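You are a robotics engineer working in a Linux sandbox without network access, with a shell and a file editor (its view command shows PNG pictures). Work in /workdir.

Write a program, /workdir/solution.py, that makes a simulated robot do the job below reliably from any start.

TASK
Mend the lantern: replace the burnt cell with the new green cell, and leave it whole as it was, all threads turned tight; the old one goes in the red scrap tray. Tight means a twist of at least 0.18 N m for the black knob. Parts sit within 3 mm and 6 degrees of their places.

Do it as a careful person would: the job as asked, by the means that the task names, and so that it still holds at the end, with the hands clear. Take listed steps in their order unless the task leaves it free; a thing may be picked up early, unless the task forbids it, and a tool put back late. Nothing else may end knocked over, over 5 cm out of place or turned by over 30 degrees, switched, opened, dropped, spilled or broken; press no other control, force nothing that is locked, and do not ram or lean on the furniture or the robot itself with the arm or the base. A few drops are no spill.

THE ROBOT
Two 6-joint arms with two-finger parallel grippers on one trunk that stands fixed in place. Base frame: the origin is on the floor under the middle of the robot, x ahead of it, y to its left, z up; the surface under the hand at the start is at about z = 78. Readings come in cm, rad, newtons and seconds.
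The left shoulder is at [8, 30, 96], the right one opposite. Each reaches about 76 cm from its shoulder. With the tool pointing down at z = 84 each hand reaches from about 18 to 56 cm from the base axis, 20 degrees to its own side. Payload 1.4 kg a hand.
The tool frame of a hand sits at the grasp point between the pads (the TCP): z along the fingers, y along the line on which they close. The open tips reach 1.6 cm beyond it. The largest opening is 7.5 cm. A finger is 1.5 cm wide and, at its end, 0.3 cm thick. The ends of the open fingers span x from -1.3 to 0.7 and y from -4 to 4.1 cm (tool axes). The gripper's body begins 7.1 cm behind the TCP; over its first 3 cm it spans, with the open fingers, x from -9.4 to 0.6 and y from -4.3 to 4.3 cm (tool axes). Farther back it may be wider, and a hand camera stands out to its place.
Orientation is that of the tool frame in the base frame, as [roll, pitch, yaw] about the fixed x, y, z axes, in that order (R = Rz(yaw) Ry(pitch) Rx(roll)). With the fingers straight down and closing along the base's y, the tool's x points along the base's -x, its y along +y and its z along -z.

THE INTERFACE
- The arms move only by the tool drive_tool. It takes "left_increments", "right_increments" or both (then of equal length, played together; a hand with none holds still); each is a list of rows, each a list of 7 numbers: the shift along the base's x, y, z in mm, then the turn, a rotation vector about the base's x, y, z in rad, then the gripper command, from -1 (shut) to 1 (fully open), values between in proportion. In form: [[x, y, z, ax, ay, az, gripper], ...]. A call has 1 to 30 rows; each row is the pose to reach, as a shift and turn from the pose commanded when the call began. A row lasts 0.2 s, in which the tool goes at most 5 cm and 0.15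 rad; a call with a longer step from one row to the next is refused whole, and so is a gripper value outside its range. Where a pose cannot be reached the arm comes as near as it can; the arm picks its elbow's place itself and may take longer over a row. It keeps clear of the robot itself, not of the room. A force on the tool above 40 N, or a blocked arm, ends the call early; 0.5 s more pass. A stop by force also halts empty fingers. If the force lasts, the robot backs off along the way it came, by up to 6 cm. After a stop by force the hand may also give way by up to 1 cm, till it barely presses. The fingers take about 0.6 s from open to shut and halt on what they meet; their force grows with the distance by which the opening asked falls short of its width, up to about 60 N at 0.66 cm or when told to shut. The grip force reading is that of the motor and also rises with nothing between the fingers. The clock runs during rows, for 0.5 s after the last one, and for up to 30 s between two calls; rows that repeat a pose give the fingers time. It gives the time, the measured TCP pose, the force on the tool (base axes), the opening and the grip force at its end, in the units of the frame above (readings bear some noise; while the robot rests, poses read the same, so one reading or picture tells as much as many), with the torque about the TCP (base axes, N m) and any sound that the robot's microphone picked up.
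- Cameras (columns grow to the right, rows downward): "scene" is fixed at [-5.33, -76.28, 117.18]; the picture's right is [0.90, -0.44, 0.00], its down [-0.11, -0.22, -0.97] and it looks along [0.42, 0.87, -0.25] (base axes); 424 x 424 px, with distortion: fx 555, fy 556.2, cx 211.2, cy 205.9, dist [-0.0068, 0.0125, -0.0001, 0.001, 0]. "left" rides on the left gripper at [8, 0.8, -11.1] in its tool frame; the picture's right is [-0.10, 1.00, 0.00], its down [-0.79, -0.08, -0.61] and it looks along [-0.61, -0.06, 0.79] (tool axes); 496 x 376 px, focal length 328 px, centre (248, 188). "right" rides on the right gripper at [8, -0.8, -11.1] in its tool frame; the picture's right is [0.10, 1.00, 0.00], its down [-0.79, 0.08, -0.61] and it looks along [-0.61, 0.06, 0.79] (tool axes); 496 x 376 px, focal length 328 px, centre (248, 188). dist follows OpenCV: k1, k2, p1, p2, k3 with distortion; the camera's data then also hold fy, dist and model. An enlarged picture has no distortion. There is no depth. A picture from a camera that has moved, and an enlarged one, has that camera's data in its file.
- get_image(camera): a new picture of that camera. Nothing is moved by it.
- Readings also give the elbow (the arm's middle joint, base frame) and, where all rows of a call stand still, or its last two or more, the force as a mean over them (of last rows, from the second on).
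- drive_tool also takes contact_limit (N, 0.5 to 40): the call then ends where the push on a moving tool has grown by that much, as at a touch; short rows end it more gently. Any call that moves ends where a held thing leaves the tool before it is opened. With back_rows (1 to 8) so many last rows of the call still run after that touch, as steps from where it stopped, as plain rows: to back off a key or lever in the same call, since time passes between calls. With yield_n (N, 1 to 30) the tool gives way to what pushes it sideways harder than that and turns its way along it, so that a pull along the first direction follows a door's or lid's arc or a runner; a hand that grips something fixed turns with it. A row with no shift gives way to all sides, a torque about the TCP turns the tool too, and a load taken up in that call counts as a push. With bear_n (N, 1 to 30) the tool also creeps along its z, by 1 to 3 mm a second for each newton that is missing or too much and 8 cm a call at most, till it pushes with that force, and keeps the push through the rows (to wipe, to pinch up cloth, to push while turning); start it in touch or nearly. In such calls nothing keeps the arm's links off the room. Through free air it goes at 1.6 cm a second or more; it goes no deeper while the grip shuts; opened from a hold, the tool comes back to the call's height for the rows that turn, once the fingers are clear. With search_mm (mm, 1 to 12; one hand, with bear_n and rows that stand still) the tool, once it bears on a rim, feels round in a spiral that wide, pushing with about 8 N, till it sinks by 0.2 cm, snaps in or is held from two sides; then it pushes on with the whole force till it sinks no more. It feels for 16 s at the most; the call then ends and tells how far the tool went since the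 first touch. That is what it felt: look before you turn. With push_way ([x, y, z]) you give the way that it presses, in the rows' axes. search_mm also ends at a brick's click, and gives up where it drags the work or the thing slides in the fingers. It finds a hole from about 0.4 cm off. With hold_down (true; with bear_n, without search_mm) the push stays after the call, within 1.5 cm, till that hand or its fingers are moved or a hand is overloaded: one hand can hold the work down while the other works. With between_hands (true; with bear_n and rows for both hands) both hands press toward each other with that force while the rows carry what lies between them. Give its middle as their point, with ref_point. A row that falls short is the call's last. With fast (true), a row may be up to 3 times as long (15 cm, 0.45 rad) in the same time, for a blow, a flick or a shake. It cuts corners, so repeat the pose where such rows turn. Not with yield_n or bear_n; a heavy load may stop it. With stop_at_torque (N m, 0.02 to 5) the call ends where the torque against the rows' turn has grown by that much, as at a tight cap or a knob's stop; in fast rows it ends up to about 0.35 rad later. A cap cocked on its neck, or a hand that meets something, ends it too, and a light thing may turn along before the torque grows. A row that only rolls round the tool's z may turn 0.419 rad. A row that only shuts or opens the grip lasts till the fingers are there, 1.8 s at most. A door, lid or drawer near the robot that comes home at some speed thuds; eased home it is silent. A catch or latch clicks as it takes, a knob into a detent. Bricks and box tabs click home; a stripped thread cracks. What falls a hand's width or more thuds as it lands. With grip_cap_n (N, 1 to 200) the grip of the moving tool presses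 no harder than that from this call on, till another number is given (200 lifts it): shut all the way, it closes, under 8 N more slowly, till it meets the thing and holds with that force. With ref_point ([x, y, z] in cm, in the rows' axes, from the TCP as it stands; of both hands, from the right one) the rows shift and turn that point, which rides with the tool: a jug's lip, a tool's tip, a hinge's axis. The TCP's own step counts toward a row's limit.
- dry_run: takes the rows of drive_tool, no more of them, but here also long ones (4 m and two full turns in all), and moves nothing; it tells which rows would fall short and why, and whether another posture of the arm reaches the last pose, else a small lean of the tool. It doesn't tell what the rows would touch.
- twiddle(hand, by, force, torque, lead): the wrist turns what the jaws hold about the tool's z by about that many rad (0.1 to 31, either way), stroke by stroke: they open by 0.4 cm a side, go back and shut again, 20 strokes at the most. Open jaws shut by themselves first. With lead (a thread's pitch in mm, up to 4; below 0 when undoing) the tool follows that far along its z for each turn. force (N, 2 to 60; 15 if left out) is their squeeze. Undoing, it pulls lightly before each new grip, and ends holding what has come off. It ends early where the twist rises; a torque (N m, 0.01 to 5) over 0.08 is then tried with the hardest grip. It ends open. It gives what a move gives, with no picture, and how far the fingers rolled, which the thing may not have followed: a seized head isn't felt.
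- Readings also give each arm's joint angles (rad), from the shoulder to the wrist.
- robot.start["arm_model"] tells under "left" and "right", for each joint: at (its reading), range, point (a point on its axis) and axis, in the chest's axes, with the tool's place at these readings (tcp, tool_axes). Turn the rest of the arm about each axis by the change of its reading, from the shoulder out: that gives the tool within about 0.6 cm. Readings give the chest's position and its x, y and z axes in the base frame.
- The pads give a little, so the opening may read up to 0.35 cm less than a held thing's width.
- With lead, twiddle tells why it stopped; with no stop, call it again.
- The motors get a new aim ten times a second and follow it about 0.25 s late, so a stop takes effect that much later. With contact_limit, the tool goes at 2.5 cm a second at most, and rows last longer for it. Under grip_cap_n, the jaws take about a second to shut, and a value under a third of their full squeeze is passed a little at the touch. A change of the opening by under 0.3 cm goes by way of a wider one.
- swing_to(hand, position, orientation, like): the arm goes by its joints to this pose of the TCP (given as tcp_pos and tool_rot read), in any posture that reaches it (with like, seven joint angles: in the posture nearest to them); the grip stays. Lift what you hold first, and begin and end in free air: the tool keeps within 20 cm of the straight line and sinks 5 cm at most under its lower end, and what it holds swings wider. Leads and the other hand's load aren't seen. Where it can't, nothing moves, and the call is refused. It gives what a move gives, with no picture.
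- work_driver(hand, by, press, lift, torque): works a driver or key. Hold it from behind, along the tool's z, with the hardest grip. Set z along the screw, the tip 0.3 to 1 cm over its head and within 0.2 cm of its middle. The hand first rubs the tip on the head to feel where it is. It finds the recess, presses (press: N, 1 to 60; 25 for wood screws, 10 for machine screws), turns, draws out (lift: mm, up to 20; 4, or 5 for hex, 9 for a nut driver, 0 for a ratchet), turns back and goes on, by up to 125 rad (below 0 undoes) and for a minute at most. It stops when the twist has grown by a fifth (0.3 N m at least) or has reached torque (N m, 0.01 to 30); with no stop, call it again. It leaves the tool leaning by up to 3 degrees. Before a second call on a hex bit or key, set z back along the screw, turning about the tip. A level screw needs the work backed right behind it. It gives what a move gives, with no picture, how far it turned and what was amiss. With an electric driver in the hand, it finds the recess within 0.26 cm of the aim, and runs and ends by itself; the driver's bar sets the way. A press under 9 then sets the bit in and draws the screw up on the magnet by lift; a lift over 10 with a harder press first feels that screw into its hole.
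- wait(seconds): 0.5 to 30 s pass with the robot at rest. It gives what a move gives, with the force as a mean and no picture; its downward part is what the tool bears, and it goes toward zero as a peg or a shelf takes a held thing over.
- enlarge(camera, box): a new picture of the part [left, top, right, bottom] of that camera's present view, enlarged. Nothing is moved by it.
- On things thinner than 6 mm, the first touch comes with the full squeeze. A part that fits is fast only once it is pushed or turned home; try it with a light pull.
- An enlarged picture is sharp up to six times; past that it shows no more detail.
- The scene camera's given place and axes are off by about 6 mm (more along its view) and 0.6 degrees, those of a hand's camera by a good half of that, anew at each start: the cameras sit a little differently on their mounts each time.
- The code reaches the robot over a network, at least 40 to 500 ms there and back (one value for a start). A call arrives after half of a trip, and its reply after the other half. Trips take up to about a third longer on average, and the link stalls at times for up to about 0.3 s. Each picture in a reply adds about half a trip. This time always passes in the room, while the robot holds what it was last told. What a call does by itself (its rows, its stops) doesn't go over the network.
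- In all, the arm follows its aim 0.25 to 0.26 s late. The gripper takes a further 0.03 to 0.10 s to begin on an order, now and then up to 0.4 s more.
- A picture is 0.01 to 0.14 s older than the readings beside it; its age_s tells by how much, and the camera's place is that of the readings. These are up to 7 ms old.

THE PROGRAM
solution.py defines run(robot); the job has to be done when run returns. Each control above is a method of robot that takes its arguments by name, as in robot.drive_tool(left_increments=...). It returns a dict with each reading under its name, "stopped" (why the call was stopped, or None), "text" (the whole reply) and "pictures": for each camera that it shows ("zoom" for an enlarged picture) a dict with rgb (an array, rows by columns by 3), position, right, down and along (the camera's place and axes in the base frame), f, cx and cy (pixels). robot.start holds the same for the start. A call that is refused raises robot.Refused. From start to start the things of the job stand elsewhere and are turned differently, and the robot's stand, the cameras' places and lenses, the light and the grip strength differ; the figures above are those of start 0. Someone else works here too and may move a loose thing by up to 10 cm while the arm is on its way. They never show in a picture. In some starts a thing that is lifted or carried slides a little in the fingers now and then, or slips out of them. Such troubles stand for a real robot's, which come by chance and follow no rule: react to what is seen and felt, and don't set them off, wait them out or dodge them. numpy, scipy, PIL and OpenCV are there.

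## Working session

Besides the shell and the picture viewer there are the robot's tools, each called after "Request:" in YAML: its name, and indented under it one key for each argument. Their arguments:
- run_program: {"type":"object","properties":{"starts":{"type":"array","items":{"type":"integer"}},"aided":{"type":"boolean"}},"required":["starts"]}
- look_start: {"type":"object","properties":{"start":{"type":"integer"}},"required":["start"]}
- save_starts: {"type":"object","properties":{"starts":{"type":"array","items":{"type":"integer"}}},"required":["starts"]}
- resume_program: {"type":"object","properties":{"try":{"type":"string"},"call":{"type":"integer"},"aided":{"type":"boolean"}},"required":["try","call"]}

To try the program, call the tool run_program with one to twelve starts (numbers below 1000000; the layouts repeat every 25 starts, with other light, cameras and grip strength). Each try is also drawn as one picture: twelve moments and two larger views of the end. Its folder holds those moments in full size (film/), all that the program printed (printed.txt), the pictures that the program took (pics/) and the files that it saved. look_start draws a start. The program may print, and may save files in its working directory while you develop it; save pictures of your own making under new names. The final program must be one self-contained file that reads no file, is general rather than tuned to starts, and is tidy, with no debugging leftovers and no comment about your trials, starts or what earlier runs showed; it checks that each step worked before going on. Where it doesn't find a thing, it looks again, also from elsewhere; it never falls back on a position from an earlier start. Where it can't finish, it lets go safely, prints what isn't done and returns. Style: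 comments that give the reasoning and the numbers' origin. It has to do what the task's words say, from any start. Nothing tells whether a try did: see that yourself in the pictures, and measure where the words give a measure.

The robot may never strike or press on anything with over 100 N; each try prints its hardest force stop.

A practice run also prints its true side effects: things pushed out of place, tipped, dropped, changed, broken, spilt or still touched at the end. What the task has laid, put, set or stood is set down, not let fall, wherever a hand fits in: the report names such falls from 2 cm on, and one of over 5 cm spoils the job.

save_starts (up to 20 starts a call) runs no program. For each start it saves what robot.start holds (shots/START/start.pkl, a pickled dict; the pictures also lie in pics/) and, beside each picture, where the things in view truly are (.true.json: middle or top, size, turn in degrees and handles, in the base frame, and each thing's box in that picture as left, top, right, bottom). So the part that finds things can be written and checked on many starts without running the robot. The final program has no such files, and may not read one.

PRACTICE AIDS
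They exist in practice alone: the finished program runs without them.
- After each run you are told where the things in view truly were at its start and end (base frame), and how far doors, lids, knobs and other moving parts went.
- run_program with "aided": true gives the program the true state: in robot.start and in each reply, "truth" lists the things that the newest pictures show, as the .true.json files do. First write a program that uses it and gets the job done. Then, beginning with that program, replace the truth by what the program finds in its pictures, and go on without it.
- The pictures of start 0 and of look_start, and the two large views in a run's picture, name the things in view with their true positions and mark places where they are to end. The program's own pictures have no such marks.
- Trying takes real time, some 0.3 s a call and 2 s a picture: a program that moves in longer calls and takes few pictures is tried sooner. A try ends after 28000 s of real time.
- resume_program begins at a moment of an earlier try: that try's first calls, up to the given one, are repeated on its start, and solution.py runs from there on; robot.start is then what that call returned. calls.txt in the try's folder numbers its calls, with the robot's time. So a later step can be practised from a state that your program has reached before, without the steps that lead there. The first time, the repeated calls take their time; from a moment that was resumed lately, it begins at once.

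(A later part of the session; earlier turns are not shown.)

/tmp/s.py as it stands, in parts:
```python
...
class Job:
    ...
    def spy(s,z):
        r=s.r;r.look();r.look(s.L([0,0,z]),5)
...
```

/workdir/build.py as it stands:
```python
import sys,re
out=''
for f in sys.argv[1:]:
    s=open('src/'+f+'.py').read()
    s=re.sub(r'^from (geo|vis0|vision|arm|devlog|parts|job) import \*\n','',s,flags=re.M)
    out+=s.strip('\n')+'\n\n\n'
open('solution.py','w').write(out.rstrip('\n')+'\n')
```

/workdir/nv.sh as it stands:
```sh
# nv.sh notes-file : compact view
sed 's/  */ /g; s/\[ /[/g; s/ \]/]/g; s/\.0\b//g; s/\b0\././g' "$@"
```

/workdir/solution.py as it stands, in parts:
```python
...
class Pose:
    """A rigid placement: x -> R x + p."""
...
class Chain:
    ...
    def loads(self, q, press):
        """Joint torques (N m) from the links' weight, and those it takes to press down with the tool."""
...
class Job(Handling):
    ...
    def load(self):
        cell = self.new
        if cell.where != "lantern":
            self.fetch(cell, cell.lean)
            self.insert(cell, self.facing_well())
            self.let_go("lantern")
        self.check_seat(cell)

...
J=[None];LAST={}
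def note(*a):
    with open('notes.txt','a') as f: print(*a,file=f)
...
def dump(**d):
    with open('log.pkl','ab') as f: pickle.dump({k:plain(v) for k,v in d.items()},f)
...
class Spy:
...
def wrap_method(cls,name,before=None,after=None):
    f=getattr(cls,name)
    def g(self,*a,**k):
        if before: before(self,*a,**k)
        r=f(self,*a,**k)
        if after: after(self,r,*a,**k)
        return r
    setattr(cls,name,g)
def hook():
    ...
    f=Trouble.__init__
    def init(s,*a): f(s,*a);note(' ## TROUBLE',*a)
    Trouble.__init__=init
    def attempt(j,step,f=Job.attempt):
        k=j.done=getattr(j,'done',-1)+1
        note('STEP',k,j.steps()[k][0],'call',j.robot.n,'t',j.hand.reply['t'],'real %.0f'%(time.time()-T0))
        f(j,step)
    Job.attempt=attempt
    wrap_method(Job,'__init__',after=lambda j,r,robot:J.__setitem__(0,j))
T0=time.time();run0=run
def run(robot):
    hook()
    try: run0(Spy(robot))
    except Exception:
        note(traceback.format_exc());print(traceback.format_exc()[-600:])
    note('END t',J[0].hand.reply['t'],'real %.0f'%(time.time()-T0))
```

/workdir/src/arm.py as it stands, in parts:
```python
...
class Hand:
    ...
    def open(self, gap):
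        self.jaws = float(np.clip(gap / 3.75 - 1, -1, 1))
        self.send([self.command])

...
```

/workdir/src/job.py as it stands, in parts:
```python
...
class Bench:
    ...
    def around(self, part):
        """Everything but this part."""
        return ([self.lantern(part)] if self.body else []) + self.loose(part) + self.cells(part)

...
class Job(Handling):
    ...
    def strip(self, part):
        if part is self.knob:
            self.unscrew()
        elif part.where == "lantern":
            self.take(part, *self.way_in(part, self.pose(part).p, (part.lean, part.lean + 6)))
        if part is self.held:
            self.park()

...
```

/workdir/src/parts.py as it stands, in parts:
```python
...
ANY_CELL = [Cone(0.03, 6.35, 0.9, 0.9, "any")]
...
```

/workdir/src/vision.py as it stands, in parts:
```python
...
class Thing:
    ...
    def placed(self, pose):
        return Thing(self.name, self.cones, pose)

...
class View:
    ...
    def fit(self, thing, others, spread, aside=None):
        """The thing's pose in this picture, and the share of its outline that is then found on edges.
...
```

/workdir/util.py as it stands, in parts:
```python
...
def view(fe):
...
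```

```bash
cd /workdir; cat > ed.py <<'E'
class Ed:
    def __init__(s,f): s.f='/workdir/src/'+f+'.py';s.s=open(s.f).read()
    def __call__(s,a,b):
        assert s.s.count(a)==1,(s.s.count(a),a)
        s.s=s.s.replace(a,b);open(s.f,'w').write(s.s)
    def method(s,name,text):
        """replace a whole method"""
        import re
        m=list(re.finditer(r'^    def '+name+r'\(.*?(?=^    def |^    # [A-Z]|^    @|^\S|\Z)',s.s,re.S|re.M));assert len(m)==1,(name,len(m))
        m=m[0];old=m.group(0);tail=old[len(old.rstrip('\n')):]
        s.s=s.s[:m.start()]+(text.strip('\n')+tail if text else '')+s.s[m.end():];open(s.f,'w').write(s.s)
E
python3 - <<'E'
from ed import Ed
r=Ed('job')
r("""        pose, share = view.fit(part.placed(self.pose(part)), self.around(part), (0.07, 0.07, 0.4, 1, 1))""",
"""        thing = Thing(part.name, ANY_CELL if part is self.new else part.cones, self.pose(part))  # green on green
        pose, share = view.fit(thing, self.around(part), (0.07, 0.07, 0.4, 1, 1))""")
E
python3 build.py geo vision parts arm job dev && for s in 0 5; do (timeout 550 python3 sim2.py $s > /tmp/o$s.txt 2>&1 &) ; done; sleep 45; cat /tmp/o0.txt /tmp/o5.txt | cut -c1-600;  for s in 0 5; do sed -n '/STEP 8/,$p' /tmp/sim$s/notes.txt | grep -E 'STEP|TROUBLE|^  [<>]'  | grep -v regrip | cut -c1-70 | sh nv.sh | tr '\n' ';' | cut -c1-3000; echo; done
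```

```text
The lantern is mended.
t 914.9 cpu 39 turns -0.08 [{'name': 'black knob', 'centre': [43.3, 15.4, 92.6], 'yaw': 0}, {'name': 'lantern body', 'centre': [43.3, 15.4, 78.8], 'yaw': 172}, {'name': 'lantern hat', 'centre': [43.3, 15.4, 90.3], 'yaw': 0}, {'name': 'light tower', 'centre': [43.3, 15.4, 83.6], 'yaw': 0}, {'name': 'green cell', 'centre': [43.1, 13.9, 79.3], 'yaw': 100}, {'name': 'burnt cell', 'centre': [42.7, -13.9, 79.2], 'yaw': 0}]
Gave up: the knob doesn't come off. Not done: take off the knob, take off the hat, take off the light tower, turn the burnt cell to the front, put the burnt cell in the tray, put in the new cell, turn the lantern back, put on the light tower, put on the hat, screw the knob tight, stand the lantern as it stood, take the hand away.
t 710.2 cpu 34 turns 5.85 [{'name': 'black knob', 'centre': [48.7, 5.2, 93.6], 'yaw': 0}, {'name': 'lantern body', 'centre': [48.7, 5.2, 78.8], 'yaw': -180}, {'name': 'lantern hat', 'centre': [48.7, 5.2, 90.3], 'yaw': -180}, {'name': 'light tower', 'centre': [48.7, 5.2, 83.6], 'yaw': -180}, {'name': 'green cell', 'centre': [51.9, -13.7, 78.8], 'yaw': 0}, {'name': 'burnt cell', 'centre': [48.7, 3.8, 79.2], 'yaw': -180}]
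STEP 8 put in the new cell call 229 t 430.5 real 19; > fetch new cell 30; < way_in (0, 30) new cell [31.11 .03 78.84] [30, 36, 42, 48, 54] r; > take new cell 0 30; > lift new cell False; > insert new cell 6.8; > line_up new cell 6.8 0; > lift new cell True; > line_up new cell 6.8 .2; > lower ; > let_go lantern; < seat_miss .004011411387452313 new cell rise .58;STEP 9 turn the lantern back call 268 t 480.3 real 21; < see_button False rise .58; > shift_lantern 100 [42.92 15.25 78.78]; > straddle 11.3; > lower .5; < see_button True rise .58;STEP 10 put on the light tower call 288 t 512.6 real 23; > fetch light tower 30; < way_in (0, 30) light tower [36.8 26.96 78.84] [30, 36, 42, 48, 54; > take light tower 0 30; > lift light tower False; < way_in (0, np.float64(29.998060924704895)) light tower [42.68 15.6; > insert light tower 0; > line_up light tower 0 0; > lift light tower True; > line_up light tower 0 .2; > lower ; > let_go lantern; < seat_miss -.07159609551929691 light tower rise .58;STEP 11 put on the hat call 327 t 565.2 real 26; > fetch hat 25; < way_in (0, 25) hat [39.72 41.91 78.81] [25, 30, 36, 42, 48, 54] ri; > take hat 0 25; > lift hat False; < way_in (0, np.float64(24.9962293361335)) hat [42.8 15.63 90.32] [; > insert hat 0; > line_up hat 0 0; > lift hat True; > line_up hat 0 .2; > lower ; > let_go lantern; < seat_miss -.04688210835412576 hat rise .58;STEP 12 screw the knob tight call 366 t 614.8 real 29; > fetch knob 15; < way_in (0, 15) knob [43.62 32.99 78.89] [15, 30, 36, 42, 48, 54] r; > take knob 0 15; > lift knob False; > line_up knob 0 0; > lift knob True; > line_up knob 0 .2; < seat_miss .5780840184265372 knob rise .60; < seat_miss .5312708031067075 knob rise .56; < seat_miss .48727031421208267 knob rise .52; < seat_miss .4420337072310332 knob rise .48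; < seat_miss .4049217495656592 knob rise .44; < seat_miss .35883521501096993 knob rise .39; < seat_miss .3168207288120186 knob rise .35; < seat_miss .2729358225926859 knob rise .31; < seat_miss .22793270357031759 knob rise .27; < seat_miss .19211191235581282 knob rise .23; < seat_miss .16019044876844646 knob rise .19; < seat_miss .1262698902595929 knob rise .15; < seat_miss .0761486635939832 knob rise .10; < seat_miss .036081574948369166 knob rise .06; < seat_miss .0007246363995392358 knob rise .02; < seat_miss .0171342852688241 knob rise .00;STEP 13 stand the lantern as it stood call 512 t 909 real 39; < see_button True rise .00;STEP 14 take the hand away call 514 t 911.3 real 39;
```

```bash
cd /workdir; grep -B9 -m2 'knob_comes_off' /tmp/sim5/notes.txt | cut -c1-170 | sh nv.sh; sed -n '/line_up hat 0 0$/,/lift hat/p' /tmp/sim0/notes.txt | cut -c1-190 | sh nv.sh
```

```text
 fit 143 lantern sp .6 share .90 foot [48.38 5.39 .01] tilt [.1 .] moved [. . .01]
 = rel head 0 || K 48.5 5 93.1 y0 | B 48.5 5 78.8 y180 | H 48.5 5 90.3 y180 | T 48.5 5 83.6 y180 | gc 51.9 -13.7 78.8 y0 | bc 48.5 3.6 79.2 y180
 shut 40 2.6999999999999997 .1
 mv 145 t 295.7 tip [48.55 5.57 14.75] err [.14 .11 .2] [-.7 -.3 2.] P 18 F [-1. -. -1.] Tz .13 gap 2.6999999999999997
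 mv 146 t 301.6 tip [48.05 4.89 14.86] err [-.22 -.2 .31] [-.4 . -1.] P 18 F [-1. -. -1.] Tz .13 gap 2.6999999999999997
 mv 147 t 302.9 tip [47.89 4.96 14.61] err [-.29 -.07 .03] [-.2 .6 .] P 0 F [-1. -. -1.] Tz -.13 gap 2.6999999999999997
 mv 148 t 305.2 tip [48.11 5.19 15.58] err [-. . .] [-. . -.] P 0 F [-1. -. -1.] Tz -.13 gap 2.6999999999999997
 fit 149 lantern sp .3 share .93 foot [48.32 5.51 1.04] tilt [-.1 -.5] moved [-.08 .04 1.03]
 fit 149 lantern sp .3 share .93 foot [48.3 5.49 1.04] tilt [-. -.5] moved [-.09 .04 .14]
 < knob_comes_off False rise .58
--
 = rel head 0 || K 48.7 5.2 93.2 y0 | B 48.7 5.2 78.8 y-180 | H 48.7 5.2 90.3 y-180 | T 48.7 5.2 83.6 y-180 | gc 51.9 -13.7 78.8 y0 | bc 48.7 3.8 79.2 y-180
 mv 154 t 314 tip [48.65 6.01 14.62] err [-.01 . -.] [. -. .] P 0 F [-1. -. -1.] Tz 0 gap 5.5
 shut 40 2.6999999999999997 .1
 mv 156 t 317 tip [48.77 5.83 14.85] err [.14 .11 .22] [-.7 -.4 2.] P 18 F [-1. -. -1.] Tz .13 gap 2.6999999999999997
 mv 157 t 322.9 tip [44.19 6.93 8.05] err [-2.3 3.26 -6.57] [5.2 13.6 -.6] P 18 F [-1. -. -1.] Tz -.13 gap 2.6999999999999997
 mv 158 t 324.4 tip [49. 4.98 15.68] err [.25 -.71 1.03] [-1.3 -1.7 .1] P 0 F [-1. -. -1.] Tz -.13 gap 2.6999999999999997
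 mv 159 t 326.1 tip [48.33 5.45 15.64] err [-.01 -. -.] [-. . -.] P 0 F [-1. -. -1.] Tz -.13 gap 2.6999999999999997
 fit 160 lantern sp .3 share .94 foot [48.34 5.49 .09] tilt [-.1 -.5] moved [-.29 -.17 .05]
 fit 160 lantern sp .3 share .95 foot [48.3 5.47 .1] tilt [-. -.4] moved [-.31 -.18 -.84]
 < knob_comes_off False rise .60
 > line_up hat 0 0
 mv 337 t 581.7 tip [36.86 18.01 17.37] err [. .04 -.05] [.2 . -.2] P 0 F [. . .] Tz 0 gap 2.3
 fit 338 hat sp .2 share .85 foot [37.22 17.84 16.06] tilt [. -.3] moved [. -.01 -.]
 = held [.71 -.03 2.96] pitch .9 || K 44.5 33 78.8 y0 | B 43.3 15.4 78.8 y172 | H 37.1 17.7 95 y-41 | T 43.3 15.4 83.6 y0 | gc 43.1 13.9 79.3 y100 | bc 42.7 -13.9 79.2 y0
 fit 339 lantern sp 1 share 1.00 foot [42.92 15.71 .06] tilt [-.1 -.2] moved [.11 .06 .06]
 = rel [-5.94 1.33 15.99] head -8 || K 44.5 33 78.8 y0 | B 43.3 15.4 78.8 y172 | H 37.1 17.7 95 y-41 | T 43.3 15.4 83.6 y0 | gc 43.1 13.9 79.3 y100 | bc 42.7 -13.9 79.2 y0
 mv 340 t 584 tip [39.75 16.93 17.28] err [.01 . .] [-. -. .] P 0 F [. . .] Tz 0 gap 2.3
 fit 341 lantern sp .25 share .98 foot [43.08 15.64 .07] tilt [-.1 -.] moved [.16 -.05 .07]
 = rel [-3.08 .68 15.9] head -8 || K 44.5 33 78.8 y0 | B 43.3 15.4 78.8 y172 | H 40 16.7 94.9 y-41 | T 43.3 15.4 83.6 y0 | gc 43.1 13.9 79.3 y100 | bc 42.7 -13.9 79.2 y0
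 mv 342 t 586.5 tip [42.7 15.81 16.99] err [. . .] [. -. .1] P 0 F [. . .] Tz 0 gap 2.3
 fit 343 lantern sp .1 share .97 foot [43.09 15.65 .] tilt [-. -.] moved [.02 .01 .]
 = rel [-.02 -.01 15.67] head -8 || K 44.5 33 78.8 y0 | B 43.3 15.4 78.8 y172 | H 43 15.5 94.6 y-40 | T 43.3 15.4 83.6 y0 | gc 43.1 13.9 79.3 y100 | bc 42.7 -13.9 79.2 y0
 mv 344 t 587.8 tip [42.72 15.8 16.52] err [-. -.03 .] [. -. .] P 0 F [. . .] Tz 0 gap 2.3
 mv 345 t 590.7 tip [42.64 15.88 16.03] err [-.09 .03 1.21] [.2 .4 .] P .5 F [. . .] Tz 0 gap 2.3
 fit 346 lantern sp .3 share .95 foot [43.16 15.54 -.02] tilt [-. .] moved [.07 -.11 -.02]
 = rel [-.19 .15 14.73] head -8 || K 44.5 33 78.8 y0 | B 43.3 15.4 78.8 y172 | H 42.9 15.7 93.6 y-41 | T 43.3 15.4 83.6 y0 | gc 43.1 13.9 79.3 y100 | bc 42.7 -13.9 79.2 y0
 > lift hat True
```

```bash
cd /workdir; python3 - <<'E'
from ed import Ed
r=Ed('dev')
r("""        f(j,step)
""","""        if RESUME and k<RESUME['k']: return
        save(j,k);f(j,step)
""")
r("""        note('STEP',k,""","""        if not(RESUME and k<RESUME['k']): note('STEP',k,""")
r("""    wrap_method(Job,'__init__',after=lambda j,r,robot:J.__setitem__(0,j))
""","""    wrap_method(Job,'__init__',after=lambda j,r,robot:(J.__setitem__(0,j),RESUME and restore(j)))
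def pack(o):
    return {k:('P',v.p,v.R) if isinstance(v,Pose) else ('N',v.name) if isinstance(v,Part) else ('V',v) for k,v in o.__dict__.items() if k not in('robot','hand','chain','wide','reply','cones','parts','done','mouth','grip','width','force')}
def save(j,k):
    st={a:b for a,b in j.robot.start.items() if a not in('pictures','truth')};st['pictures']={'left':{a:b for a,b in j.robot.start['pictures']['left'].items() if a!='rgb'}}
    pickle.dump(dict(k=k,n=j.robot.n,start=st,hand=pack(j.hand),job=pack(j),parts=[pack(p) for p in j.parts]),open(f'cp_{k}.pkl','wb'))
def restore(j):
    P={p.name:p for p in j.parts};j.robot.n=RESUME['n']
    for o,d in[(j.hand,RESUME['hand']),(j,RESUME['job'])]+list(zip(j.parts,RESUME['parts'])):
        for k,v in d.items(): setattr(o,k,Pose(*v[1:]) if v[0]=='P' else P[v[1]] if v[0]=='N' else v[1])
RESUME=None
""")
r("""    try: run0(Spy(robot))
""","""    spy=Spy(robot)
    if RESUME: spy.start=RESUME['start'];spy.start['pictures']['left']['rgb']=np.zeros((376,496,3),np.uint8)
    try: run0(spy)
""")
s=open('build.py').read()
s=s.replace("for f in sys.argv[1:]:","cp=[a for a in sys.argv[1:] if a.endswith('.pkl')]\nfor f in [a for a in sys.argv[1:] if a not in cp]:").replace("open('solution.py'","if cp:\n    import pickle;print('resume at call',pickle.load(open(cp[0],'rb'))['n']);out=out.replace('RESUME=None','RESUME=pickle.loads(%r)'%open(cp[0],'rb').read())\nopen('solution.py'")
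open('build.py','w').write(s)
E
python3 build.py geo vision parts arm job dev && timeout 550 python3 sim2.py 17 | cut -c1-300; grep TROUBLE /tmp/sim17/notes.txt
```

```text
The lantern is mended.
t 944.9 cpu 38 turns -0.07 [{'name': 'black knob', 'centre': [38.4, 20.1, 92.6], 'yaw': 0}, {'name': 'lantern body', 'centre': [38.4, 20.1, 78.8], 'yaw': 179}, {'name': 'lantern hat', 'centre': [38.4, 20.1, 90.3], 'yaw': 0}, {'name': 'light tower', 'centre': [38.4, 20.1, 83.6], 'yaw': 0}, {'name': '
```

Request:
run_program:
  starts: [0,1,3,5,10,19]
  aided: true

```text
start 0: the program ran to its end; ended at 362 s after 193 calls; force stops 0; side effects: ln tower is still touched; picture: runs/016_start0/film.png
truly, at the start (base frame, cm): green cell middle [31.6, -0.4, 82.0], turned 160.0 degrees; light tower middle [43.5, 15.0, 86.9], turned -90.0 degrees; lantern globe middle [43.5, 15.0, 88.5], turned -90.0 degrees; lantern hat middle [43.5, 15.0, 91.4], turned -90.0 degrees; black knob middle [43.5, 15.0, 93.4], turned -90.0 degrees; red scrap tray top [42.5, -13.5, 79.2], turned -90.0 degrees; lantern body middle [43.5, 15.0, 86.2], turned -90.0 degrees; grey rework board middle [42.5, 15.0, 79.5], turned -90.0 degrees; battery lead middle [42.5, -45.6, 79.0], turned to -0.0 degrees (shut 0.0, open 110.0); battery lead middle [43.4, -45.8, 79.1], turned to 0.0 degrees (shut 0.0, open 110.0); red scrap tray middle [42.5, -13.5, 80.5], turned -90.0 degrees; battery lead middle [41.9, -46.1, 78.9], turned to 0.0 degrees (shut 0.0, open 110.0); battery lead middle [43.8, -46.6, 79.3], turned to 0.0 degrees (shut 0.0, open 110.0); driver board middle [41.2, -48.2, 78.6], turned to -0.0 degrees (shut 0.0, open 170.0); battery middle [43.7, -50.4, 79.3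], turned 174.0 degrees; battery middle [50.1, -48.0, 79.3], turned 3.0 degrees
truly, at the end (base frame, cm): green cell middle [31.5, -0.4, 82.0], turned 160.0 degrees; green cell middle [41.6, 16.7, 82.5], turned -69.0 degrees; light tower middle [29.5, 20.6, 110.4], turned -69.0 degrees; lantern globe middle [29.5, 20.6, 112.0], turned -69.0 degrees; lantern hat middle [42.4, 41.1, 79.9], turned -26.0 degrees; black knob middle [44.7, 32.5, 79.6], turned -116.0 degrees; burnt cell middle [42.6, 14.0, 82.5], turned -69.0 degrees; red scrap tray top [42.4, -13.5, 79.2], turned -90.0 degrees; battery middle [33.8, -48.0, 79.3], turned -4.0 degrees; driver board middle [35.9, -50.0, 78.6], turned to -0.0 degrees (shut 0.0, open 170.0); driver board middle [41.2, -48.2, 78.6], turned to -0.0 degrees (shut 0.0, open 170.0); lantern body middle [42.1, 15.3, 86.2], turned -69.0 degrees; battery middle [43.7, -50.4, 79.3], turned 174.0 degrees; driver board middle [33.2, -59.8, 78.6], turned to -0.0 degrees (shut 0.0, open 170.0); grey rework board middle [42.4, 15.0, 79.5], turned -90.0 degrees; battery middle [35.9, -61.6, 79.3], turned -173.0 degrees
truly, parts that move: battery lead turns from 0 (shut) to 110 (open) degrees: -0 at the start, -0 to -0 on the way, -0 at the end; battery lead turns from 0 (shut) to 110 (open) degrees: 0 at the start, 0 to 0 on the way, 0 at the end; battery lead turns from 0 (shut) to 110 (open) degrees: 0 at the start, 0 to 0 on the way, 0 at the end; battery lead turns from 0 (shut) to 110 (open) degrees: 0 at the start, 0 to 0 on the way, 0 at the end; driver board turns from 0 (shut) to 170 (open) degrees: -0 at the start, -0 to -0 on the way, -0 at the end; driver board turns from 0 (shut) to 170 (open) degrees: -0 at the start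, -0 to -0 on the way, -0 at the end; driver board turns from 0 (shut) to 170 (open) degrees: 0 at the start, 0 to 0 on the way, 0 at the end; driver board turns from 0 (shut) to 170 (open) degrees: -0 at the start, -0 to -0 on the way, -0 at the end
Gave up: there is no room to put the light tower down. Not done: take off the light tower, turn the burnt cell to the front, put the burnt cell in the tray, put in the new cell, turn the lantern back, put on the light tower, put on the hat, screw the knob tight, stand the lantern as it stood, take the hand away.

start 1: the program ran to its end; ended at 1122 s after 503 calls; force stops 0; side effects: none; picture: runs/016_start1/film.png
truly, at the start (base frame, cm): green cell middle [36.0, 28.6, 82.0], turned 102.0 degrees; light tower middle [43.5, 25.0, 86.9], turned -90.0 degrees; lantern globe middle [43.5, 25.0, 88.5], turned -90.0 degrees; lantern hat middle [43.5, 25.0, 91.4], turned -90.0 degrees; black knob middle [43.5, 25.0, 93.4], turned -90.0 degrees; red scrap tray top [42.5, -3.5, 79.2], turned -90.0 degrees; battery lead middle [42.5, -35.6, 79.0], turned to -0.0 degrees (shut 0.0, open 110.0); battery lead middle [41.9, -36.1, 78.9], turned to 0.0 degrees (shut 0.0, open 110.0); battery lead middle [43.4, -35.8, 79.1], turned to 0.0 degrees (shut 0.0, open 110.0); driver board middle [41.2, -38.2, 78.6], turned to -0.0 degrees (shut 0.0, open 170.0); battery middle [33.8, -38.0, 79.3], turned -4.0 degrees; battery middle [43.7, -40.4, 79.3], turned 174.0 degrees; driver board middle [35.9, -40.0, 78.6], turned to -0.0 degrees (shut 0.0, open 170.0); battery lead middle [35.6, -42.1, 78.9], turned to 0.0 degrees (shut 0.0, open 110.0); lantern body middle [43.5, 25.0, 86.2], turned -90.0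 degrees; battery middle [50.1, -38.0, 79.3], turned 3.0 degrees
truly, at the end (base frame, cm): light tower middle [43.7, 26.1, 86.9], turned 175.0 degrees; lantern globe middle [43.6, 26.1, 88.5], turned 174.0 degrees; lantern hat middle [43.7, 26.1, 91.4], turned 180.0 degrees; black knob middle [43.7, 26.1, 93.4], turned 146.0 degrees; burnt cell middle [47.8, -4.5, 82.4], turned 143.0 degrees; red scrap tray top [42.6, -3.5, 79.2], turned -90.0 degrees; battery middle [33.8, -38.0, 79.3], turned -4.0 degrees; driver board middle [35.9, -40.0, 78.6], turned to -0.0 degrees (shut 0.0, open 170.0); lantern body middle [43.7, 26.1, 86.2], turned -180.0 degrees; driver board middle [33.2, -49.8, 78.6], turned to -0.0 degrees (shut 0.0, open 170.0); driver board middle [41.2, -38.2, 78.6], turned to -0.0 degrees (shut 0.0, open 170.0); grey rework board middle [42.6, 25.0, 79.5], turned -90.0 degrees; battery middle [35.9, -51.6, 79.3], turned -173.0 degrees; battery middle [43.7, -40.4, 79.3], turned 174.0 degrees; battery middle [41.3, -49.2, 79.3], turned 9.0 degrees; driver board middle [47.7, -40.2, 78.6], turned to 0.0 degrees (shut 0.0, open 170.0)
truly, parts that move: battery lead turns from 0 (shut) to 110 (open) degrees: -0 at the start, -0 to -0 on the way, -0 at the end; battery lead turns from 0 (shut) to 110 (open) degrees: 0 at the start, 0 to 0 on the way, 0 at the end; battery lead turns from 0 (shut) to 110 (open) degrees: 0 at the start, 0 to 0 on the way, 0 at the end; driver board turns from 0 (shut) to 170 (open) degrees: -0 at the start, -0 to -0 on the way, -0 at the end; driver board turns from 0 (shut) to 170 (open) degrees: -0 at the start, -0 to -0 on the way, -0 at the end; battery lead turns from 0 (shut) to 110 (open) degrees: 0 at the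 start, 0 to 0 on the way, 0 at the end; battery lead turns from 0 (shut) to 110 (open) degrees: -0 at the start, -0 to -0 on the way, -0 at the end; driver board turns from 0 (shut) to 170 (open) degrees: -0 at the start, -0 to -0 on the way, -0 at the end
The lantern is mended.

start 3: the program ran to its end; ended at 1136 s after 617 calls; force stops 0; side effects: none; picture: runs/016_start3/film.png
truly, at the start (base frame, cm): green cell middle [41.2, 13.2, 82.0], turned -117.0 degrees; light tower middle [38.5, 20.0, 86.9], turned -90.0 degrees; lantern globe middle [38.5, 20.0, 88.5], turned -90.0 degrees; lantern hat middle [38.5, 20.0, 91.4], turned -90.0 degrees; black knob middle [38.5, 20.0, 93.4], turned -90.0 degrees; red scrap tray top [36.6, -4.4, 79.2], turned 15.0 degrees; lantern body middle [38.5, 20.0, 86.2], turned -90.0 degrees; battery lead middle [38.4, -40.8, 79.1], turned to 0.0 degrees (shut 0.0, open 110.0); battery lead middle [37.5, -40.6, 79.0], turned to -0.0 degrees (shut 0.0, open 110.0); grey rework board middle [37.5, 20.0, 79.5], turned -90.0 degrees; battery lead middle [38.8, -41.6, 79.3], turned to 0.0 degrees (shut 0.0, open 110.0); battery middle [45.1, -43.0, 79.3], turned 3.0 degrees; battery middle [38.7, -45.4, 79.3], turned 174.0 degrees; driver board middle [42.7, -45.2, 78.6], turned to 0.0 degrees (shut 0.0, open 170.0); battery middle [49.7, -43.0, 79.3], turned 6.0 degrees; driver board middle [52.6, -44.8, 78.6], turned to -0.0 degrees (shut 0.0, open 170.0)
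truly, at the end (base frame, cm): light tower middle [38.6, 21.7, 86.9], turned -62.0 degrees; lantern globe middle [38.6, 21.7, 88.5], turned -62.0 degrees; lantern hat middle [38.6, 21.7, 91.4], turned -62.0 degrees; black knob middle [38.6, 21.7, 93.4], turned -79.0 degrees; burnt cell middle [36.9, -5.0, 82.4], turned 134.0 degrees; red scrap tray top [36.6, -4.4, 79.2], turned 15.0 degrees; battery middle [28.8, -43.0, 79.3], turned -4.0 degrees; lantern body middle [38.6, 21.7, 86.2], turned -59.0 degrees; driver board middle [30.9, -45.0, 78.6], turned to -0.0 degrees (shut 0.0, open 170.0); driver board middle [36.2, -43.2, 78.6], turned to -0.0 degrees (shut 0.0, open 170.0); grey rework board middle [37.5, 20.0, 79.5], turned -90.0 degrees; battery middle [38.7, -45.4, 79.3], turned 174.0 degrees; driver board middle [28.2, -54.8, 78.6], turned to -0.0 degrees (shut 0.0, open 170.0); battery middle [30.9, -56.6, 79.3], turned -173.0 degrees; battery middle [36.3, -54.2, 79.3], turned 9.0 degrees; driver board middle [42.7, -45.2, 78.6], turned to 0.0 degrees (shut 0.0, open 170.0)
truly, parts that move: battery lead turns from 0 (shut) to 110 (open) degrees: 0 at the start, 0 to 0 on the way, 0 at the end; battery lead turns from 0 (shut) to 110 (open) degrees: -0 at the start, -0 to -0 on the way, -0 at the end; battery lead turns from 0 (shut) to 110 (open) degrees: 0 at the start, 0 to 0 on the way, 0 at the end; driver board turns from 0 (shut) to 170 (open) degrees: 0 at the start, 0 to 0 on the way, 0 at the end; driver board turns from 0 (shut) to 170 (open) degrees: -0 at the start, -0 to -0 on the way, -0 at the end; driver board turns from 0 (shut) to 170 (open) degrees: 0 at the start, 0 to 0 on the way, 0 at the end; driver board turns from 0 (shut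) to 170 (open) degrees: -0 at the start, -0 to -0 on the way, -0 at the end; driver board turns from 0 (shut) to 170 (open) degrees: -0 at the start, -0 to -0 on the way, -0 at the end
The lantern is mended.

start 5: the program ran to its end; ended at 491 s after 257 calls; force stops 0; side effects: ln tower is still touched; picture: runs/016_start5/film.png
truly, at the start (base frame, cm): green cell middle [51.9, -13.7, 82.0], turned -141.0 degrees; light tower middle [48.5, 5.0, 86.9], turned -90.0 degrees; lantern globe middle [48.5, 5.0, 88.5], turned -90.0 degrees; lantern hat middle [48.5, 5.0, 91.4], turned -90.0 degrees; black knob middle [48.5, 5.0, 93.4], turned -90.0 degrees; red scrap tray top [47.5, -23.5, 79.2], turned -90.0 degrees; red scrap tray middle [47.5, -23.5, 80.5], turned -90.0 degrees; lantern body middle [48.5, 5.0, 86.2], turned -90.0 degrees; grey rework board middle [47.5, 5.0, 79.5], turned -90.0 degrees; battery middle [38.8, -58.0, 79.3], turned -4.0 degrees; driver board middle [40.9, -60.0, 78.6], turned to -0.0 degrees (shut 0.0, open 170.0); battery middle [48.7, -60.4, 79.3], turned 174.0 degrees; green press button middle [74.6, -29.1, 85.7], slid to -0.0 (shut 0.0, open 0.5); thin nylon block middle [75.5, -37.8, 84.0], turned -78.0 degrees; battery tray middle [51.5, -65.0, 79.1], turned -90.0 degrees; driver board middle [62.6, -59.8, 78.6], turned to -0.0 degrees (shut 0.0, open 170.0)
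truly, at the end (base frame, cm): green cell middle [51.9, -13.7, 82.0], turned -141.0 degrees; green cell middle [46.9, 8.1, 82.5], turned -84.0 degrees; light tower middle [35.9, 13.4, 109.9], turned -84.0 degrees; lantern globe middle [35.9, 13.4, 111.5], turned -84.0 degrees; lantern hat middle [47.0, 33.1, 79.9], turned -49.0 degrees; black knob middle [44.0, 24.1, 79.6], turned -14.0 degrees; burnt cell middle [47.2, 5.2, 82.5], turned -84.0 degrees; red scrap tray top [47.5, -23.5, 79.2], turned -90.0 degrees; lantern body middle [47.1, 6.6, 86.2], turned -84.0 degrees; red scrap tray middle [47.5, -23.5, 80.5], turned -90.0 degrees; battery middle [38.8, -58.0, 79.3], turned -4.0 degrees; grey rework board middle [47.5, 5.0, 79.5], turned -90.0 degrees; driver board middle [40.9, -60.0, 78.6], turned to -0.0 degrees (shut 0.0, open 170.0); driver board middle [46.2, -58.2, 78.6], turned to -0.0 degrees (shut 0.0, open 170.0); battery middle [48.7, -60.4, 79.3], turned 174.0 degrees; driver board middle [38.2, -69.8, 78.6], turned to -0.0 degrees (shut 0.0, open 170.0)
truly, parts that move: driver board turns from 0 (shut) to 170 (open) degrees: -0 at the start, -0 to -0 on the way, -0 at the end; green press button slides from 0 (shut) to 5 (open) mm: -0 at the start, -0 to -0 on the way, -0 at the end; driver board turns from 0 (shut) to 170 (open) degrees: -0 at the start, -0 to -0 on the way, -0 at the end; driver board turns from 0 (shut) to 170 (open) degrees: -0 at the start, -0 to -0 on the way, -0 at the end; driver board turns from 0 (shut) to 170 (open) degrees: 0 at the start, 0 to 0 on the way, 0 at the end; driver board turns from 0 (shut) to 170 (open) degrees: -0 at the start, -0 to -0 on the way, -0 at the end
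Gave up: there is no room to put the light tower down. Not done: take off the light tower, turn the burnt cell to the front, put the burnt cell in the tray, put in the new cell, turn the lantern back, put on the light tower, put on the hat, screw the knob tight, stand the lantern as it stood, take the hand away.

start 10: the program ran to its end; ended at 1037 s after 524 calls; force stops 0; side effects: none; picture: runs/016_start10/film.png
truly, at the start (base frame, cm): green cell middle [51.5, 23.1, 82.0], turned 165.0 degrees; light tower middle [43.5, 25.0, 86.9], turned -90.0 degrees; lantern globe middle [43.5, 25.0, 88.5], turned -90.0 degrees; lantern hat middle [43.5, 25.0, 91.4], turned -90.0 degrees; black knob middle [43.5, 25.0, 93.4], turned -90.0 degrees; red scrap tray top [42.5, -3.5, 79.2], turned -90.0 degrees; battery lead middle [42.5, -35.6, 79.0], turned to -0.0 degrees (shut 0.0, open 110.0); battery lead middle [41.9, -36.1, 78.9], turned to 0.0 degrees (shut 0.0, open 110.0); battery lead middle [43.4, -35.8, 79.1], turned to 0.0 degrees (shut 0.0, open 110.0); driver board middle [41.2, -38.2, 78.6], turned to -0.0 degrees (shut 0.0, open 170.0); battery middle [33.8, -38.0, 79.3], turned -4.0 degrees; battery middle [43.7, -40.4, 79.3], turned 174.0 degrees; driver board middle [35.9, -40.0, 78.6], turned to -0.0 degrees (shut 0.0, open 170.0); battery lead middle [35.6, -42.1, 78.9], turned to 0.0 degrees (shut 0.0, open 110.0); lantern body middle [43.5, 25.0, 86.2], turned -90.0 degrees; battery middle [50.1, -38.0, 79.3], turned 3.0 degrees
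truly, at the end (base frame, cm): light tower middle [42.8, 25.9, 86.9], turned -3.0 degrees; lantern globe middle [42.8, 25.9, 88.5], turned -3.0 degrees; lantern hat middle [42.8, 25.9, 91.4], turned -8.0 degrees; black knob middle [42.8, 25.9, 93.4], turned -48.0 degrees; burnt cell middle [42.5, -4.1, 82.4], turned 138.0 degrees; red scrap tray top [42.5, -3.5, 79.2], turned -90.0 degrees; battery middle [33.8, -38.0, 79.3], turned -4.0 degrees; driver board middle [35.9, -40.0, 78.6], turned to -0.0 degrees (shut 0.0, open 170.0); lantern body middle [42.8, 25.9, 86.2], turned -8.0 degrees; driver board middle [33.2, -49.8, 78.6], turned to -0.0 degrees (shut 0.0, open 170.0); driver board middle [41.2, -38.2, 78.6], turned to -0.0 degrees (shut 0.0, open 170.0); grey rework board middle [42.5, 25.0, 79.5], turned -90.0 degrees; battery middle [35.9, -51.6, 79.3], turned -173.0 degrees; battery middle [43.7, -40.4, 79.3], turned 174.0 degrees; battery middle [41.3, -49.2, 79.3], turned 9.0 degrees; driver board middle [47.7, -40.2, 78.6], turned to 0.0 degrees (shut 0.0, open 170.0)
truly, parts that move: battery lead turns from 0 (shut) to 110 (open) degrees: -0 at the start, -0 to -0 on the way, -0 at the end; battery lead turns from 0 (shut) to 110 (open) degrees: 0 at the start, 0 to 0 on the way, 0 at the end; battery lead turns from 0 (shut) to 110 (open) degrees: 0 at the start, 0 to 0 on the way, 0 at the end; driver board turns from 0 (shut) to 170 (open) degrees: -0 at the start, -0 to -0 on the way, -0 at the end; driver board turns from 0 (shut) to 170 (open) degrees: -0 at the start, -0 to -0 on the way, -0 at the end; battery lead turns from 0 (shut) to 110 (open) degrees: 0 at the start, 0 to 0 on the way, 0 at the end; battery lead turns from 0 (shut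) to 110 (open) degrees: -0 at the start, -0 to -0 on the way, -0 at the end; driver board turns from 0 (shut) to 170 (open) degrees: -0 at the start, -0 to -0 on the way, -0 at the end
The lantern is mended.

start 19: the program ran to its end; ended at 419 s after 208 calls; force stops 0; side effects: ln tower is still touched; picture: runs/016_start19/film.png
truly, at the start (base frame, cm): green cell middle [48.5, 22.1, 82.0], turned -157.0 degrees; light tower middle [48.5, 15.0, 86.9], turned -90.0 degrees; lantern globe middle [48.5, 15.0, 88.5], turned -90.0 degrees; lantern hat middle [48.5, 15.0, 91.4], turned -90.0 degrees; black knob middle [48.5, 15.0, 93.4], turned -90.0 degrees; red scrap tray top [50.2, -8.9, 79.2], turned -177.0 degrees; lantern body middle [48.5, 15.0, 86.2], turned -90.0 degrees; battery lead middle [47.5, -45.6, 79.0], turned to -0.0 degrees (shut 0.0, open 110.0); battery lead middle [46.9, -46.1, 78.9], turned to 0.0 degrees (shut 0.0, open 110.0); grey rework board middle [47.5, 15.0, 79.5], turned -90.0 degrees; battery middle [38.8, -48.0, 79.3], turned -4.0 degrees; battery lead middle [48.4, -45.8, 79.1], turned to 0.0 degrees (shut 0.0, open 110.0); battery lead middle [48.8, -46.6, 79.3], turned to 0.0 degrees (shut 0.0, open 110.0); driver board middle [46.2, -48.2, 78.6], turned to -0.0 degrees (shut 0.0, open 170.0); battery middle [48.7, -50.4, 79.3], turned 174.0 degrees; battery middle [55.1, -48.0, 79.3], turned 3.0 degrees
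truly, at the end (base frame, cm): green cell middle [48.5, 22.1, 82.0], turned -157.0 degrees; green cell middle [46.9, 16.2, 82.5], turned -81.0 degrees; light tower middle [34.2, 19.6, 109.8], turned -80.0 degrees; lantern globe middle [34.2, 19.6, 111.4], turned -80.0 degrees; black knob middle [44.0, 32.1, 79.6], turned -53.0 degrees; burnt cell middle [47.4, 13.4, 82.5], turned -81.0 degrees; red scrap tray top [50.2, -8.9, 79.2], turned -177.0 degrees; battery middle [38.8, -48.0, 79.3], turned -4.0 degrees; driver board middle [40.9, -50.0, 78.6], turned to -0.0 degrees (shut 0.0, open 170.0); lantern body middle [47.2, 14.8, 86.2], turned -81.0 degrees; driver board middle [46.2, -48.2, 78.6], turned to -0.0 degrees (shut 0.0, open 170.0); grey rework board middle [47.5, 15.0, 79.5], turned -90.0 degrees; driver board middle [38.2, -59.8, 78.6], turned to -0.0 degrees (shut 0.0, open 170.0); battery middle [48.7, -50.4, 79.3], turned 174.0 degrees; battery middle [40.9, -61.6, 79.3], turned -173.0 degrees; driver board middle [52.7, -50.2, 78.6], turned to 0.0 degrees (shut 0.0, open 170.0)
truly, parts that move: battery lead turns from 0 (shut) to 110 (open) degrees: -0 at the start, -0 to -0 on the way, -0 at the end; battery lead turns from 0 (shut) to 110 (open) degrees: 0 at the start, 0 to 0 on the way, 0 at the end; battery lead turns from 0 (shut) to 110 (open) degrees: 0 at the start, 0 to 0 on the way, 0 at the end; battery lead turns from 0 (shut) to 110 (open) degrees: 0 at the start, 0 to 0 on the way, 0 at the end; driver board turns from 0 (shut) to 170 (open) degrees: -0 at the start, -0 to -0 on the way, -0 at the end; driver board turns from 0 (shut) to 170 (open) degrees: -0 at the start, -0 to -0 on the way, -0 at the end; driver board turns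 from 0 (shut) to 170 (open) degrees: 0 at the start, 0 to 0 on the way, 0 at the end; driver board turns from 0 (shut) to 170 (open) degrees: -0 at the start, -0 to -0 on the way, -0 at the end
Gave up: there is no room to put the light tower down. Not done: take off the light tower, turn the burnt cell to the front, put the burnt cell in the tray, put in the new cell, turn the lantern back, put on the light tower, put on the hat, screw the knob tight, stand the lantern as it stood, take the hand away.
```

```bash
cd /workdir; cat > ov.sh <<'E'
# overview of a run
grep -E 'STEP|TROUBLE|END|!!|^  > (line_up|shift|find|recover|park)|^  < (see_|knob_c)' $1/notes.txt | sed 's/ rise .*//; s/ call / c/; s/^STEP \([0-9]*\).* c\([0-9]*\) t \([0-9]*\).*/\n[\1] c\2 t\3/' | cut -c1-${2:-90} | sh nv.sh | tr '\n' ';' | sed 's/;;/\n/g; s/; /;/g'; echo
E
for s in 1 3 10; do sh ov.sh runs/016_start$s; done; tail -n1 runs/016_start*/notes.txt | grep END
```

```text
;[0] c0 t0
[1] c3 t6;> find lantern 2.5;< see_button True 
[2] c23 t45;> find new cell 1 -22
[3] c27 t54;< knob_comes_off False;< knob_comes_off True;> park
[4] c160 t384;> park
[5] c179 t421;> park
[6] c198 t457;< see_button False ;< see_wells 268;> shift_lantern -102.9 [43.88 24.85 78.83];< see_button False ;< see_wells 264
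[7] c220 t502;< see_tray True ;< see_tray True 
[8] c242 t548;> line_up new cell -6.5 0;> line_up new cell -6.5 .2
[9] c281 t612;< see_button False ;> shift_lantern 107.1 [43.88 24.85 78.83];< see_button False 
[10] c302 t655;> line_up light tower 0 0
[11] c330 t707;> line_up hat 0 0
[12] c356 t756;> line_up knob 0 0
[13] c499 t1113;< see_button False 
[14] c501 t1117;END t 1121.6 real 2599;
;[0] c0 t0
[1] c3 t6;> find lantern 2.5;< see_button False 
[2] c23 t41;> find new cell 1 -22
[3] c27 t48;< knob_comes_off False;< knob_comes_off True;> park
[4] c153 t331;> park
[5] c173 t365;> park
[6] c192 t397;< see_button False ;< see_wells 276;> shift_lantern -114.6 [37.85 19.55 78.83];< see_button False ;< see_wells 272
[7] c214 t436;< see_tray True ;< see_tray True 
[8] c236 t476;> line_up new cell -6.9 0;> line_up new cell -6.9 .2;> line_up new cell -6.9 -.2;> line_up new cell -6.9 .4;> line_up new cell -6.9 -.4;## TROUBLE the new cell doesn't go in;> recover;> line_up new cell -6.9 0;> line_up new cell -6.9 .2;> line_up new cell -6.9 -.2;> line_up new cell -6.9 .4
[9] c394 t689;< see_button False ;> shift_lantern 119.5 [37.85 19.55 78.83];< see_button False 
[10] c413 t724;> line_up light tower 0 0
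[11] c440 t765;> line_up hat 0 0
[12] c465 t806;> line_up knob 0 0;> line_up knob 0 .2
[13] c613 t1129;< see_button False 
[14] c615 t1132;END t 1136 real 2470;
;[0] c0 t0
[1] c3 t6;> find lantern 2.5;< see_button False 
[2] c23 t41;> find new cell 1 -22
[3] c39 t69;< knob_comes_off False;< knob_comes_off True;> park
[4] c172 t370;> park
[5] c192 t405;> park
[6] c211 t438;< see_button False ;< see_wells 280;> shift_lantern -106.4 [43.42 25.56 78.84];< see_button False ;< see_wells 280
[7] c232 t477;< see_tray True ;< see_tray True 
[8] c254 t518;> line_up new cell -2.8 0;## TROUBLE the left arm cannot reach [49. 21. 104.4];> recover;> line_up new cell -2.8 0
[9] c285 t568;< see_button False ;> shift_lantern 106.2 [43.42 25.56 78.84];< see_button False 
[10] c306 t606;> line_up light tower 0 0
[11] c333 t651;> line_up hat 0 0
[12] c361 t696;> line_up knob 0 0;!! 408 stopped in row 5 (left hand): the torque grew by the amount asked;the commanded
[13] c520 t1029;< see_button False 
[14] c522 t1032;END t 1036.5 real 2163;
END t 362.1 real 874
END t 1121.6 real 2599
END t 1036.5 real 2163
END t 419.0 real 979
END t 1136.0 real 2470
END t 490.6 real 1110
```

```bash
cd /workdir; cat > cv.sh <<'E'
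# compact: drop far things from truth
sed 's/ | tray [^|]*//; s/ | G [^|]*//; s/ sp [0-9.]* share/ /; s/ F \[[^]]*\] Tz/ Tz/; s/ gap [0-9.]*$//; s/ t [0-9.]* tip/ tip/' | sh /workdir/nv.sh
E
sed -n '/^STEP 8/,/^STEP 9/p' runs/016_start3/notes.txt | sed -n '1,62p' | sed -E 's/\| (T|H|K|bc) [^|]*//g' | sh cv.sh | cut -c1-170
```

```text
STEP 8 put in the new cell call 236 t 476 real 1003
 > fetch new cell 30
 < way_in (45, 30) new cell [40.86 12.71 78.54] [30, 36, 42, 48, 54] rise .60
 > take new cell 45 30
 mv 238 tip [35.79 10.92 8.92] err [.03 -.11 -.02] [-.1 .1 -.1] P 0 Tz -.08
 fit 239 new cell .87 foot [40.65 12.69 -.05] tilt [. .1] moved [-.21 -.02 .21]
 = rel head -120 || gc 41.2 13.2 82 y-117 | gc 39.1 20 82.5 y160| B 37.8 20.4 86.2 y160
 mv 240 tip [39.1 12.15 6.27] err [-.05 -.02 .12] [-.3 -.1 -.] P 0 Tz .05
 fit 241 new cell .91 foot [40.54 12.79 .03] tilt [. .1] moved [-.11 .1 .08]
 = rel head -120 || gc 41.2 13.2 82 y-117 | gc 39.1 20 82.5 y160| B 37.8 20.4 86.2 y160
 mv 242 tip [40.21 12.62 5.28] err [-.03 -.06 .04] [. -.3 -.3] P 0 Tz .05
 shut 20 1.74 16.4
 > lift new cell False
 mv 244 tip [37.2 11.87 8.81] err [-.18 .28 -.51] [.5 .8 .1] P 0 Tz -.05
 fit 245 new cell .36 foot [37.37 12.01 3.64] tilt [1.1 -.2] moved [.01 .03 .12]
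 fit 245 new cell .63 foot [37.9 12.21 3.16] tilt [-7.9 -3.3] moved [.04 .06 -.39]
 = held [2.63 .05 6.88] pitch -9.2 || gc 38 12.4 85.6 y-116 t2 | gc 39.1 20 82.5 y160| B 37.8 20.4 86.2 y160
 > insert new cell -6.9
 > line_up new cell -6.9 0
 mv 246 tip [30.1 23.22 11.83] err [-.1 .09 -.29] [.2 .7 .2] P 0 Tz .04
 fit 247 new cell .59 foot [29.91 23.33 6.09] tilt [.5 -.2] moved [-.07 .02 -.04]
 = held [2.71 .04 6.9] pitch -9.4 || gc 30.6 23.8 88.6 y-159 t10 | gc 39.1 20 82.5 y160| B 37.8 20.4 86.2 y160
 fit 248 lantern .79 foot [37.04 20.01 .12] tilt [-.1 -.] moved [.13 -.08 .12]
 = rel [.73 -7.83 5.98] head -120 || gc 30.5 23.8 88.6 y-158 t10| B 37.8 20.4 86.2 y160
 mv 249 tip [33.09 21.89 11.67] err [-.07 .12 -.29] [.1 .6 -.1] P 0 Tz -.06
 fit 250 lantern .76 foot [36.98 20.09 .07] tilt [.1 .] moved [-.05 .09 .07]
 = rel [.43 -4.5 5.86] head -120 || gc 33.6 22.4 88.5 y-159 t10| B 37.8 20.4 86.2 y160
 mv 251 tip [35.65 20.61 11.34] err [-.13 -.06 -.27] [.4 .3 .3] P 0 Tz -.06
 fit 252 lantern .82 foot [36.98 20.08 .16] tilt [.1 .] moved [. -.01 .16]
 = rel [.19 -1.63 5.44] head -120 || gc 36.2 21.1 88.2 y-158 t10| B 37.8 20.4 86.2 y160
 mv 253 tip [35.81 20.72 11.64] err [-.04 .12 -.06] [.2 . .3] P 0 Tz .08
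 mv 254 tip [35.83 20.63 11.71] err [. .05 .] [-. . .1] P 0 Tz .01
 mv 255 tip [35.7 20.67 11.02] err [-.11 .04 -.28] [.2 .8 .1] P 0 Tz .02
 mv 256 tip [35.72 20.67 10.26] err [-.11 .04 .65] [. .2 .1] P .5 Tz .03
 fit 257 lantern .83 foot [36.94 20.04 .03] tilt [.1 .1] moved [-.03 -.03 .03]
 = rel [.08 -1.56 4.49] head -120 || gc 36.3 21.2 87.2 y-159 t10| B 37.8 20.4 86.2 y160
 > lift new cell True
 mv 258 tip [35.79 20.65 11.21] err [.06 .01 .16] [-.1 -.5 -.] P 0 Tz .02
 mv 259 tip [35.8 20.65 12.27] err [.06 .01 .2] [-.2 -.7 -.] P 0 Tz 0
 mv 260 tip [31.77 22.32 11.92] err [-.26 -.11 -.15] [.2 .4 -.1] P 0 Tz .05
 fit 261 new cell .60 foot [31.51 22.46 6.23] tilt [1.1 -.4] moved [-.04 .01 .04]
 = held [2.76 .03 6.84] pitch -8.8 || gc 32.2 22.9 88.7 y-159 t10| B 37.8 20.4 86.2 y160
 > line_up new cell -6.9 .2
 mv 262 tip [30.57 22.91 12.05] err [.07 . .02] [-.2 -.1 .2] P 0 Tz .08
 fit 263 new cell .56 foot [30.37 23. 6.34] tilt [.3 .1] moved [-.03 .01 -.]
 = held [2.8 .03 6.82] pitch -8.4 || gc 31.1 23.4 88.8 y-159 t9| B 37.8 20.4 86.2 y160
 fit 264 lantern .78 foot [36.99 20.03 .1] tilt [-. -.] moved [.04 -.02 .1]
 = rel [.78 -7.21 6.24] head -120 || gc 31.2 23.4 88.8 y-159 t9| B 37.8 20.4 86.2 y160
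 mv 265 tip [33.67 21.59 12.24] err [.38 .08 .33] [-.3 -.5 -.] P 0 Tz -.06
 fit 266 lantern .75 foot [36.99 20.1 .08] tilt [. -.] moved [.01 .06 .08]
 = rel [.38 -3.76 6.45] head -120 || gc 34.3 22.1 89 y-159 t8| B 37.8 20.4 86.2 y160
 mv 267 tip [36.11 20.54 11.71] err [.08 .06 .12] [.3 -.1 .] P 0 Tz -.03
 fit 268 lantern .82 foot [37.02 20.06 .27] tilt [.1 .3] moved [.04 . .27]
 = rel [.04 -1.22 5.73] head -120 || gc 36.7 21 88.5 y-159 t9| B 38 20.4 86.3 y160 t2
 mv 269 tip [35.93 20.58 11.47] err [-.14 .02 .09] [.1 .3 .] P 0 Tz .05
 mv 270 tip [35.77 20.59 10.33] err [-.28 -.04 .65] [.1 .2 -.] P .5 Tz -.06
 fit 271 lantern .83 foot [37.01 19.94 .13] tilt [.1 .2] moved [-. -.12 .13]
 = rel [.07 -1.6 4.49] head -120 || gc 36.3 21.2 87.2 y-159 t9| B 37.8 20.4 86.2 y160
 > lift new cell True
 mv 272 tip [35.67 20.64 10.8] err [-.12 . -.33] [.1 -.1 .1] P 0 Tz -.04
 mv 273 tip [35.61 20.63 12.03] err [-.17 -.03 -.1] [. . .] P 0 Tz .01
 mv 274 tip [31.85 22.22 12.05] err [-.23 -.13 -.08] [.1 .6 -.1] P 0 Tz .08
```

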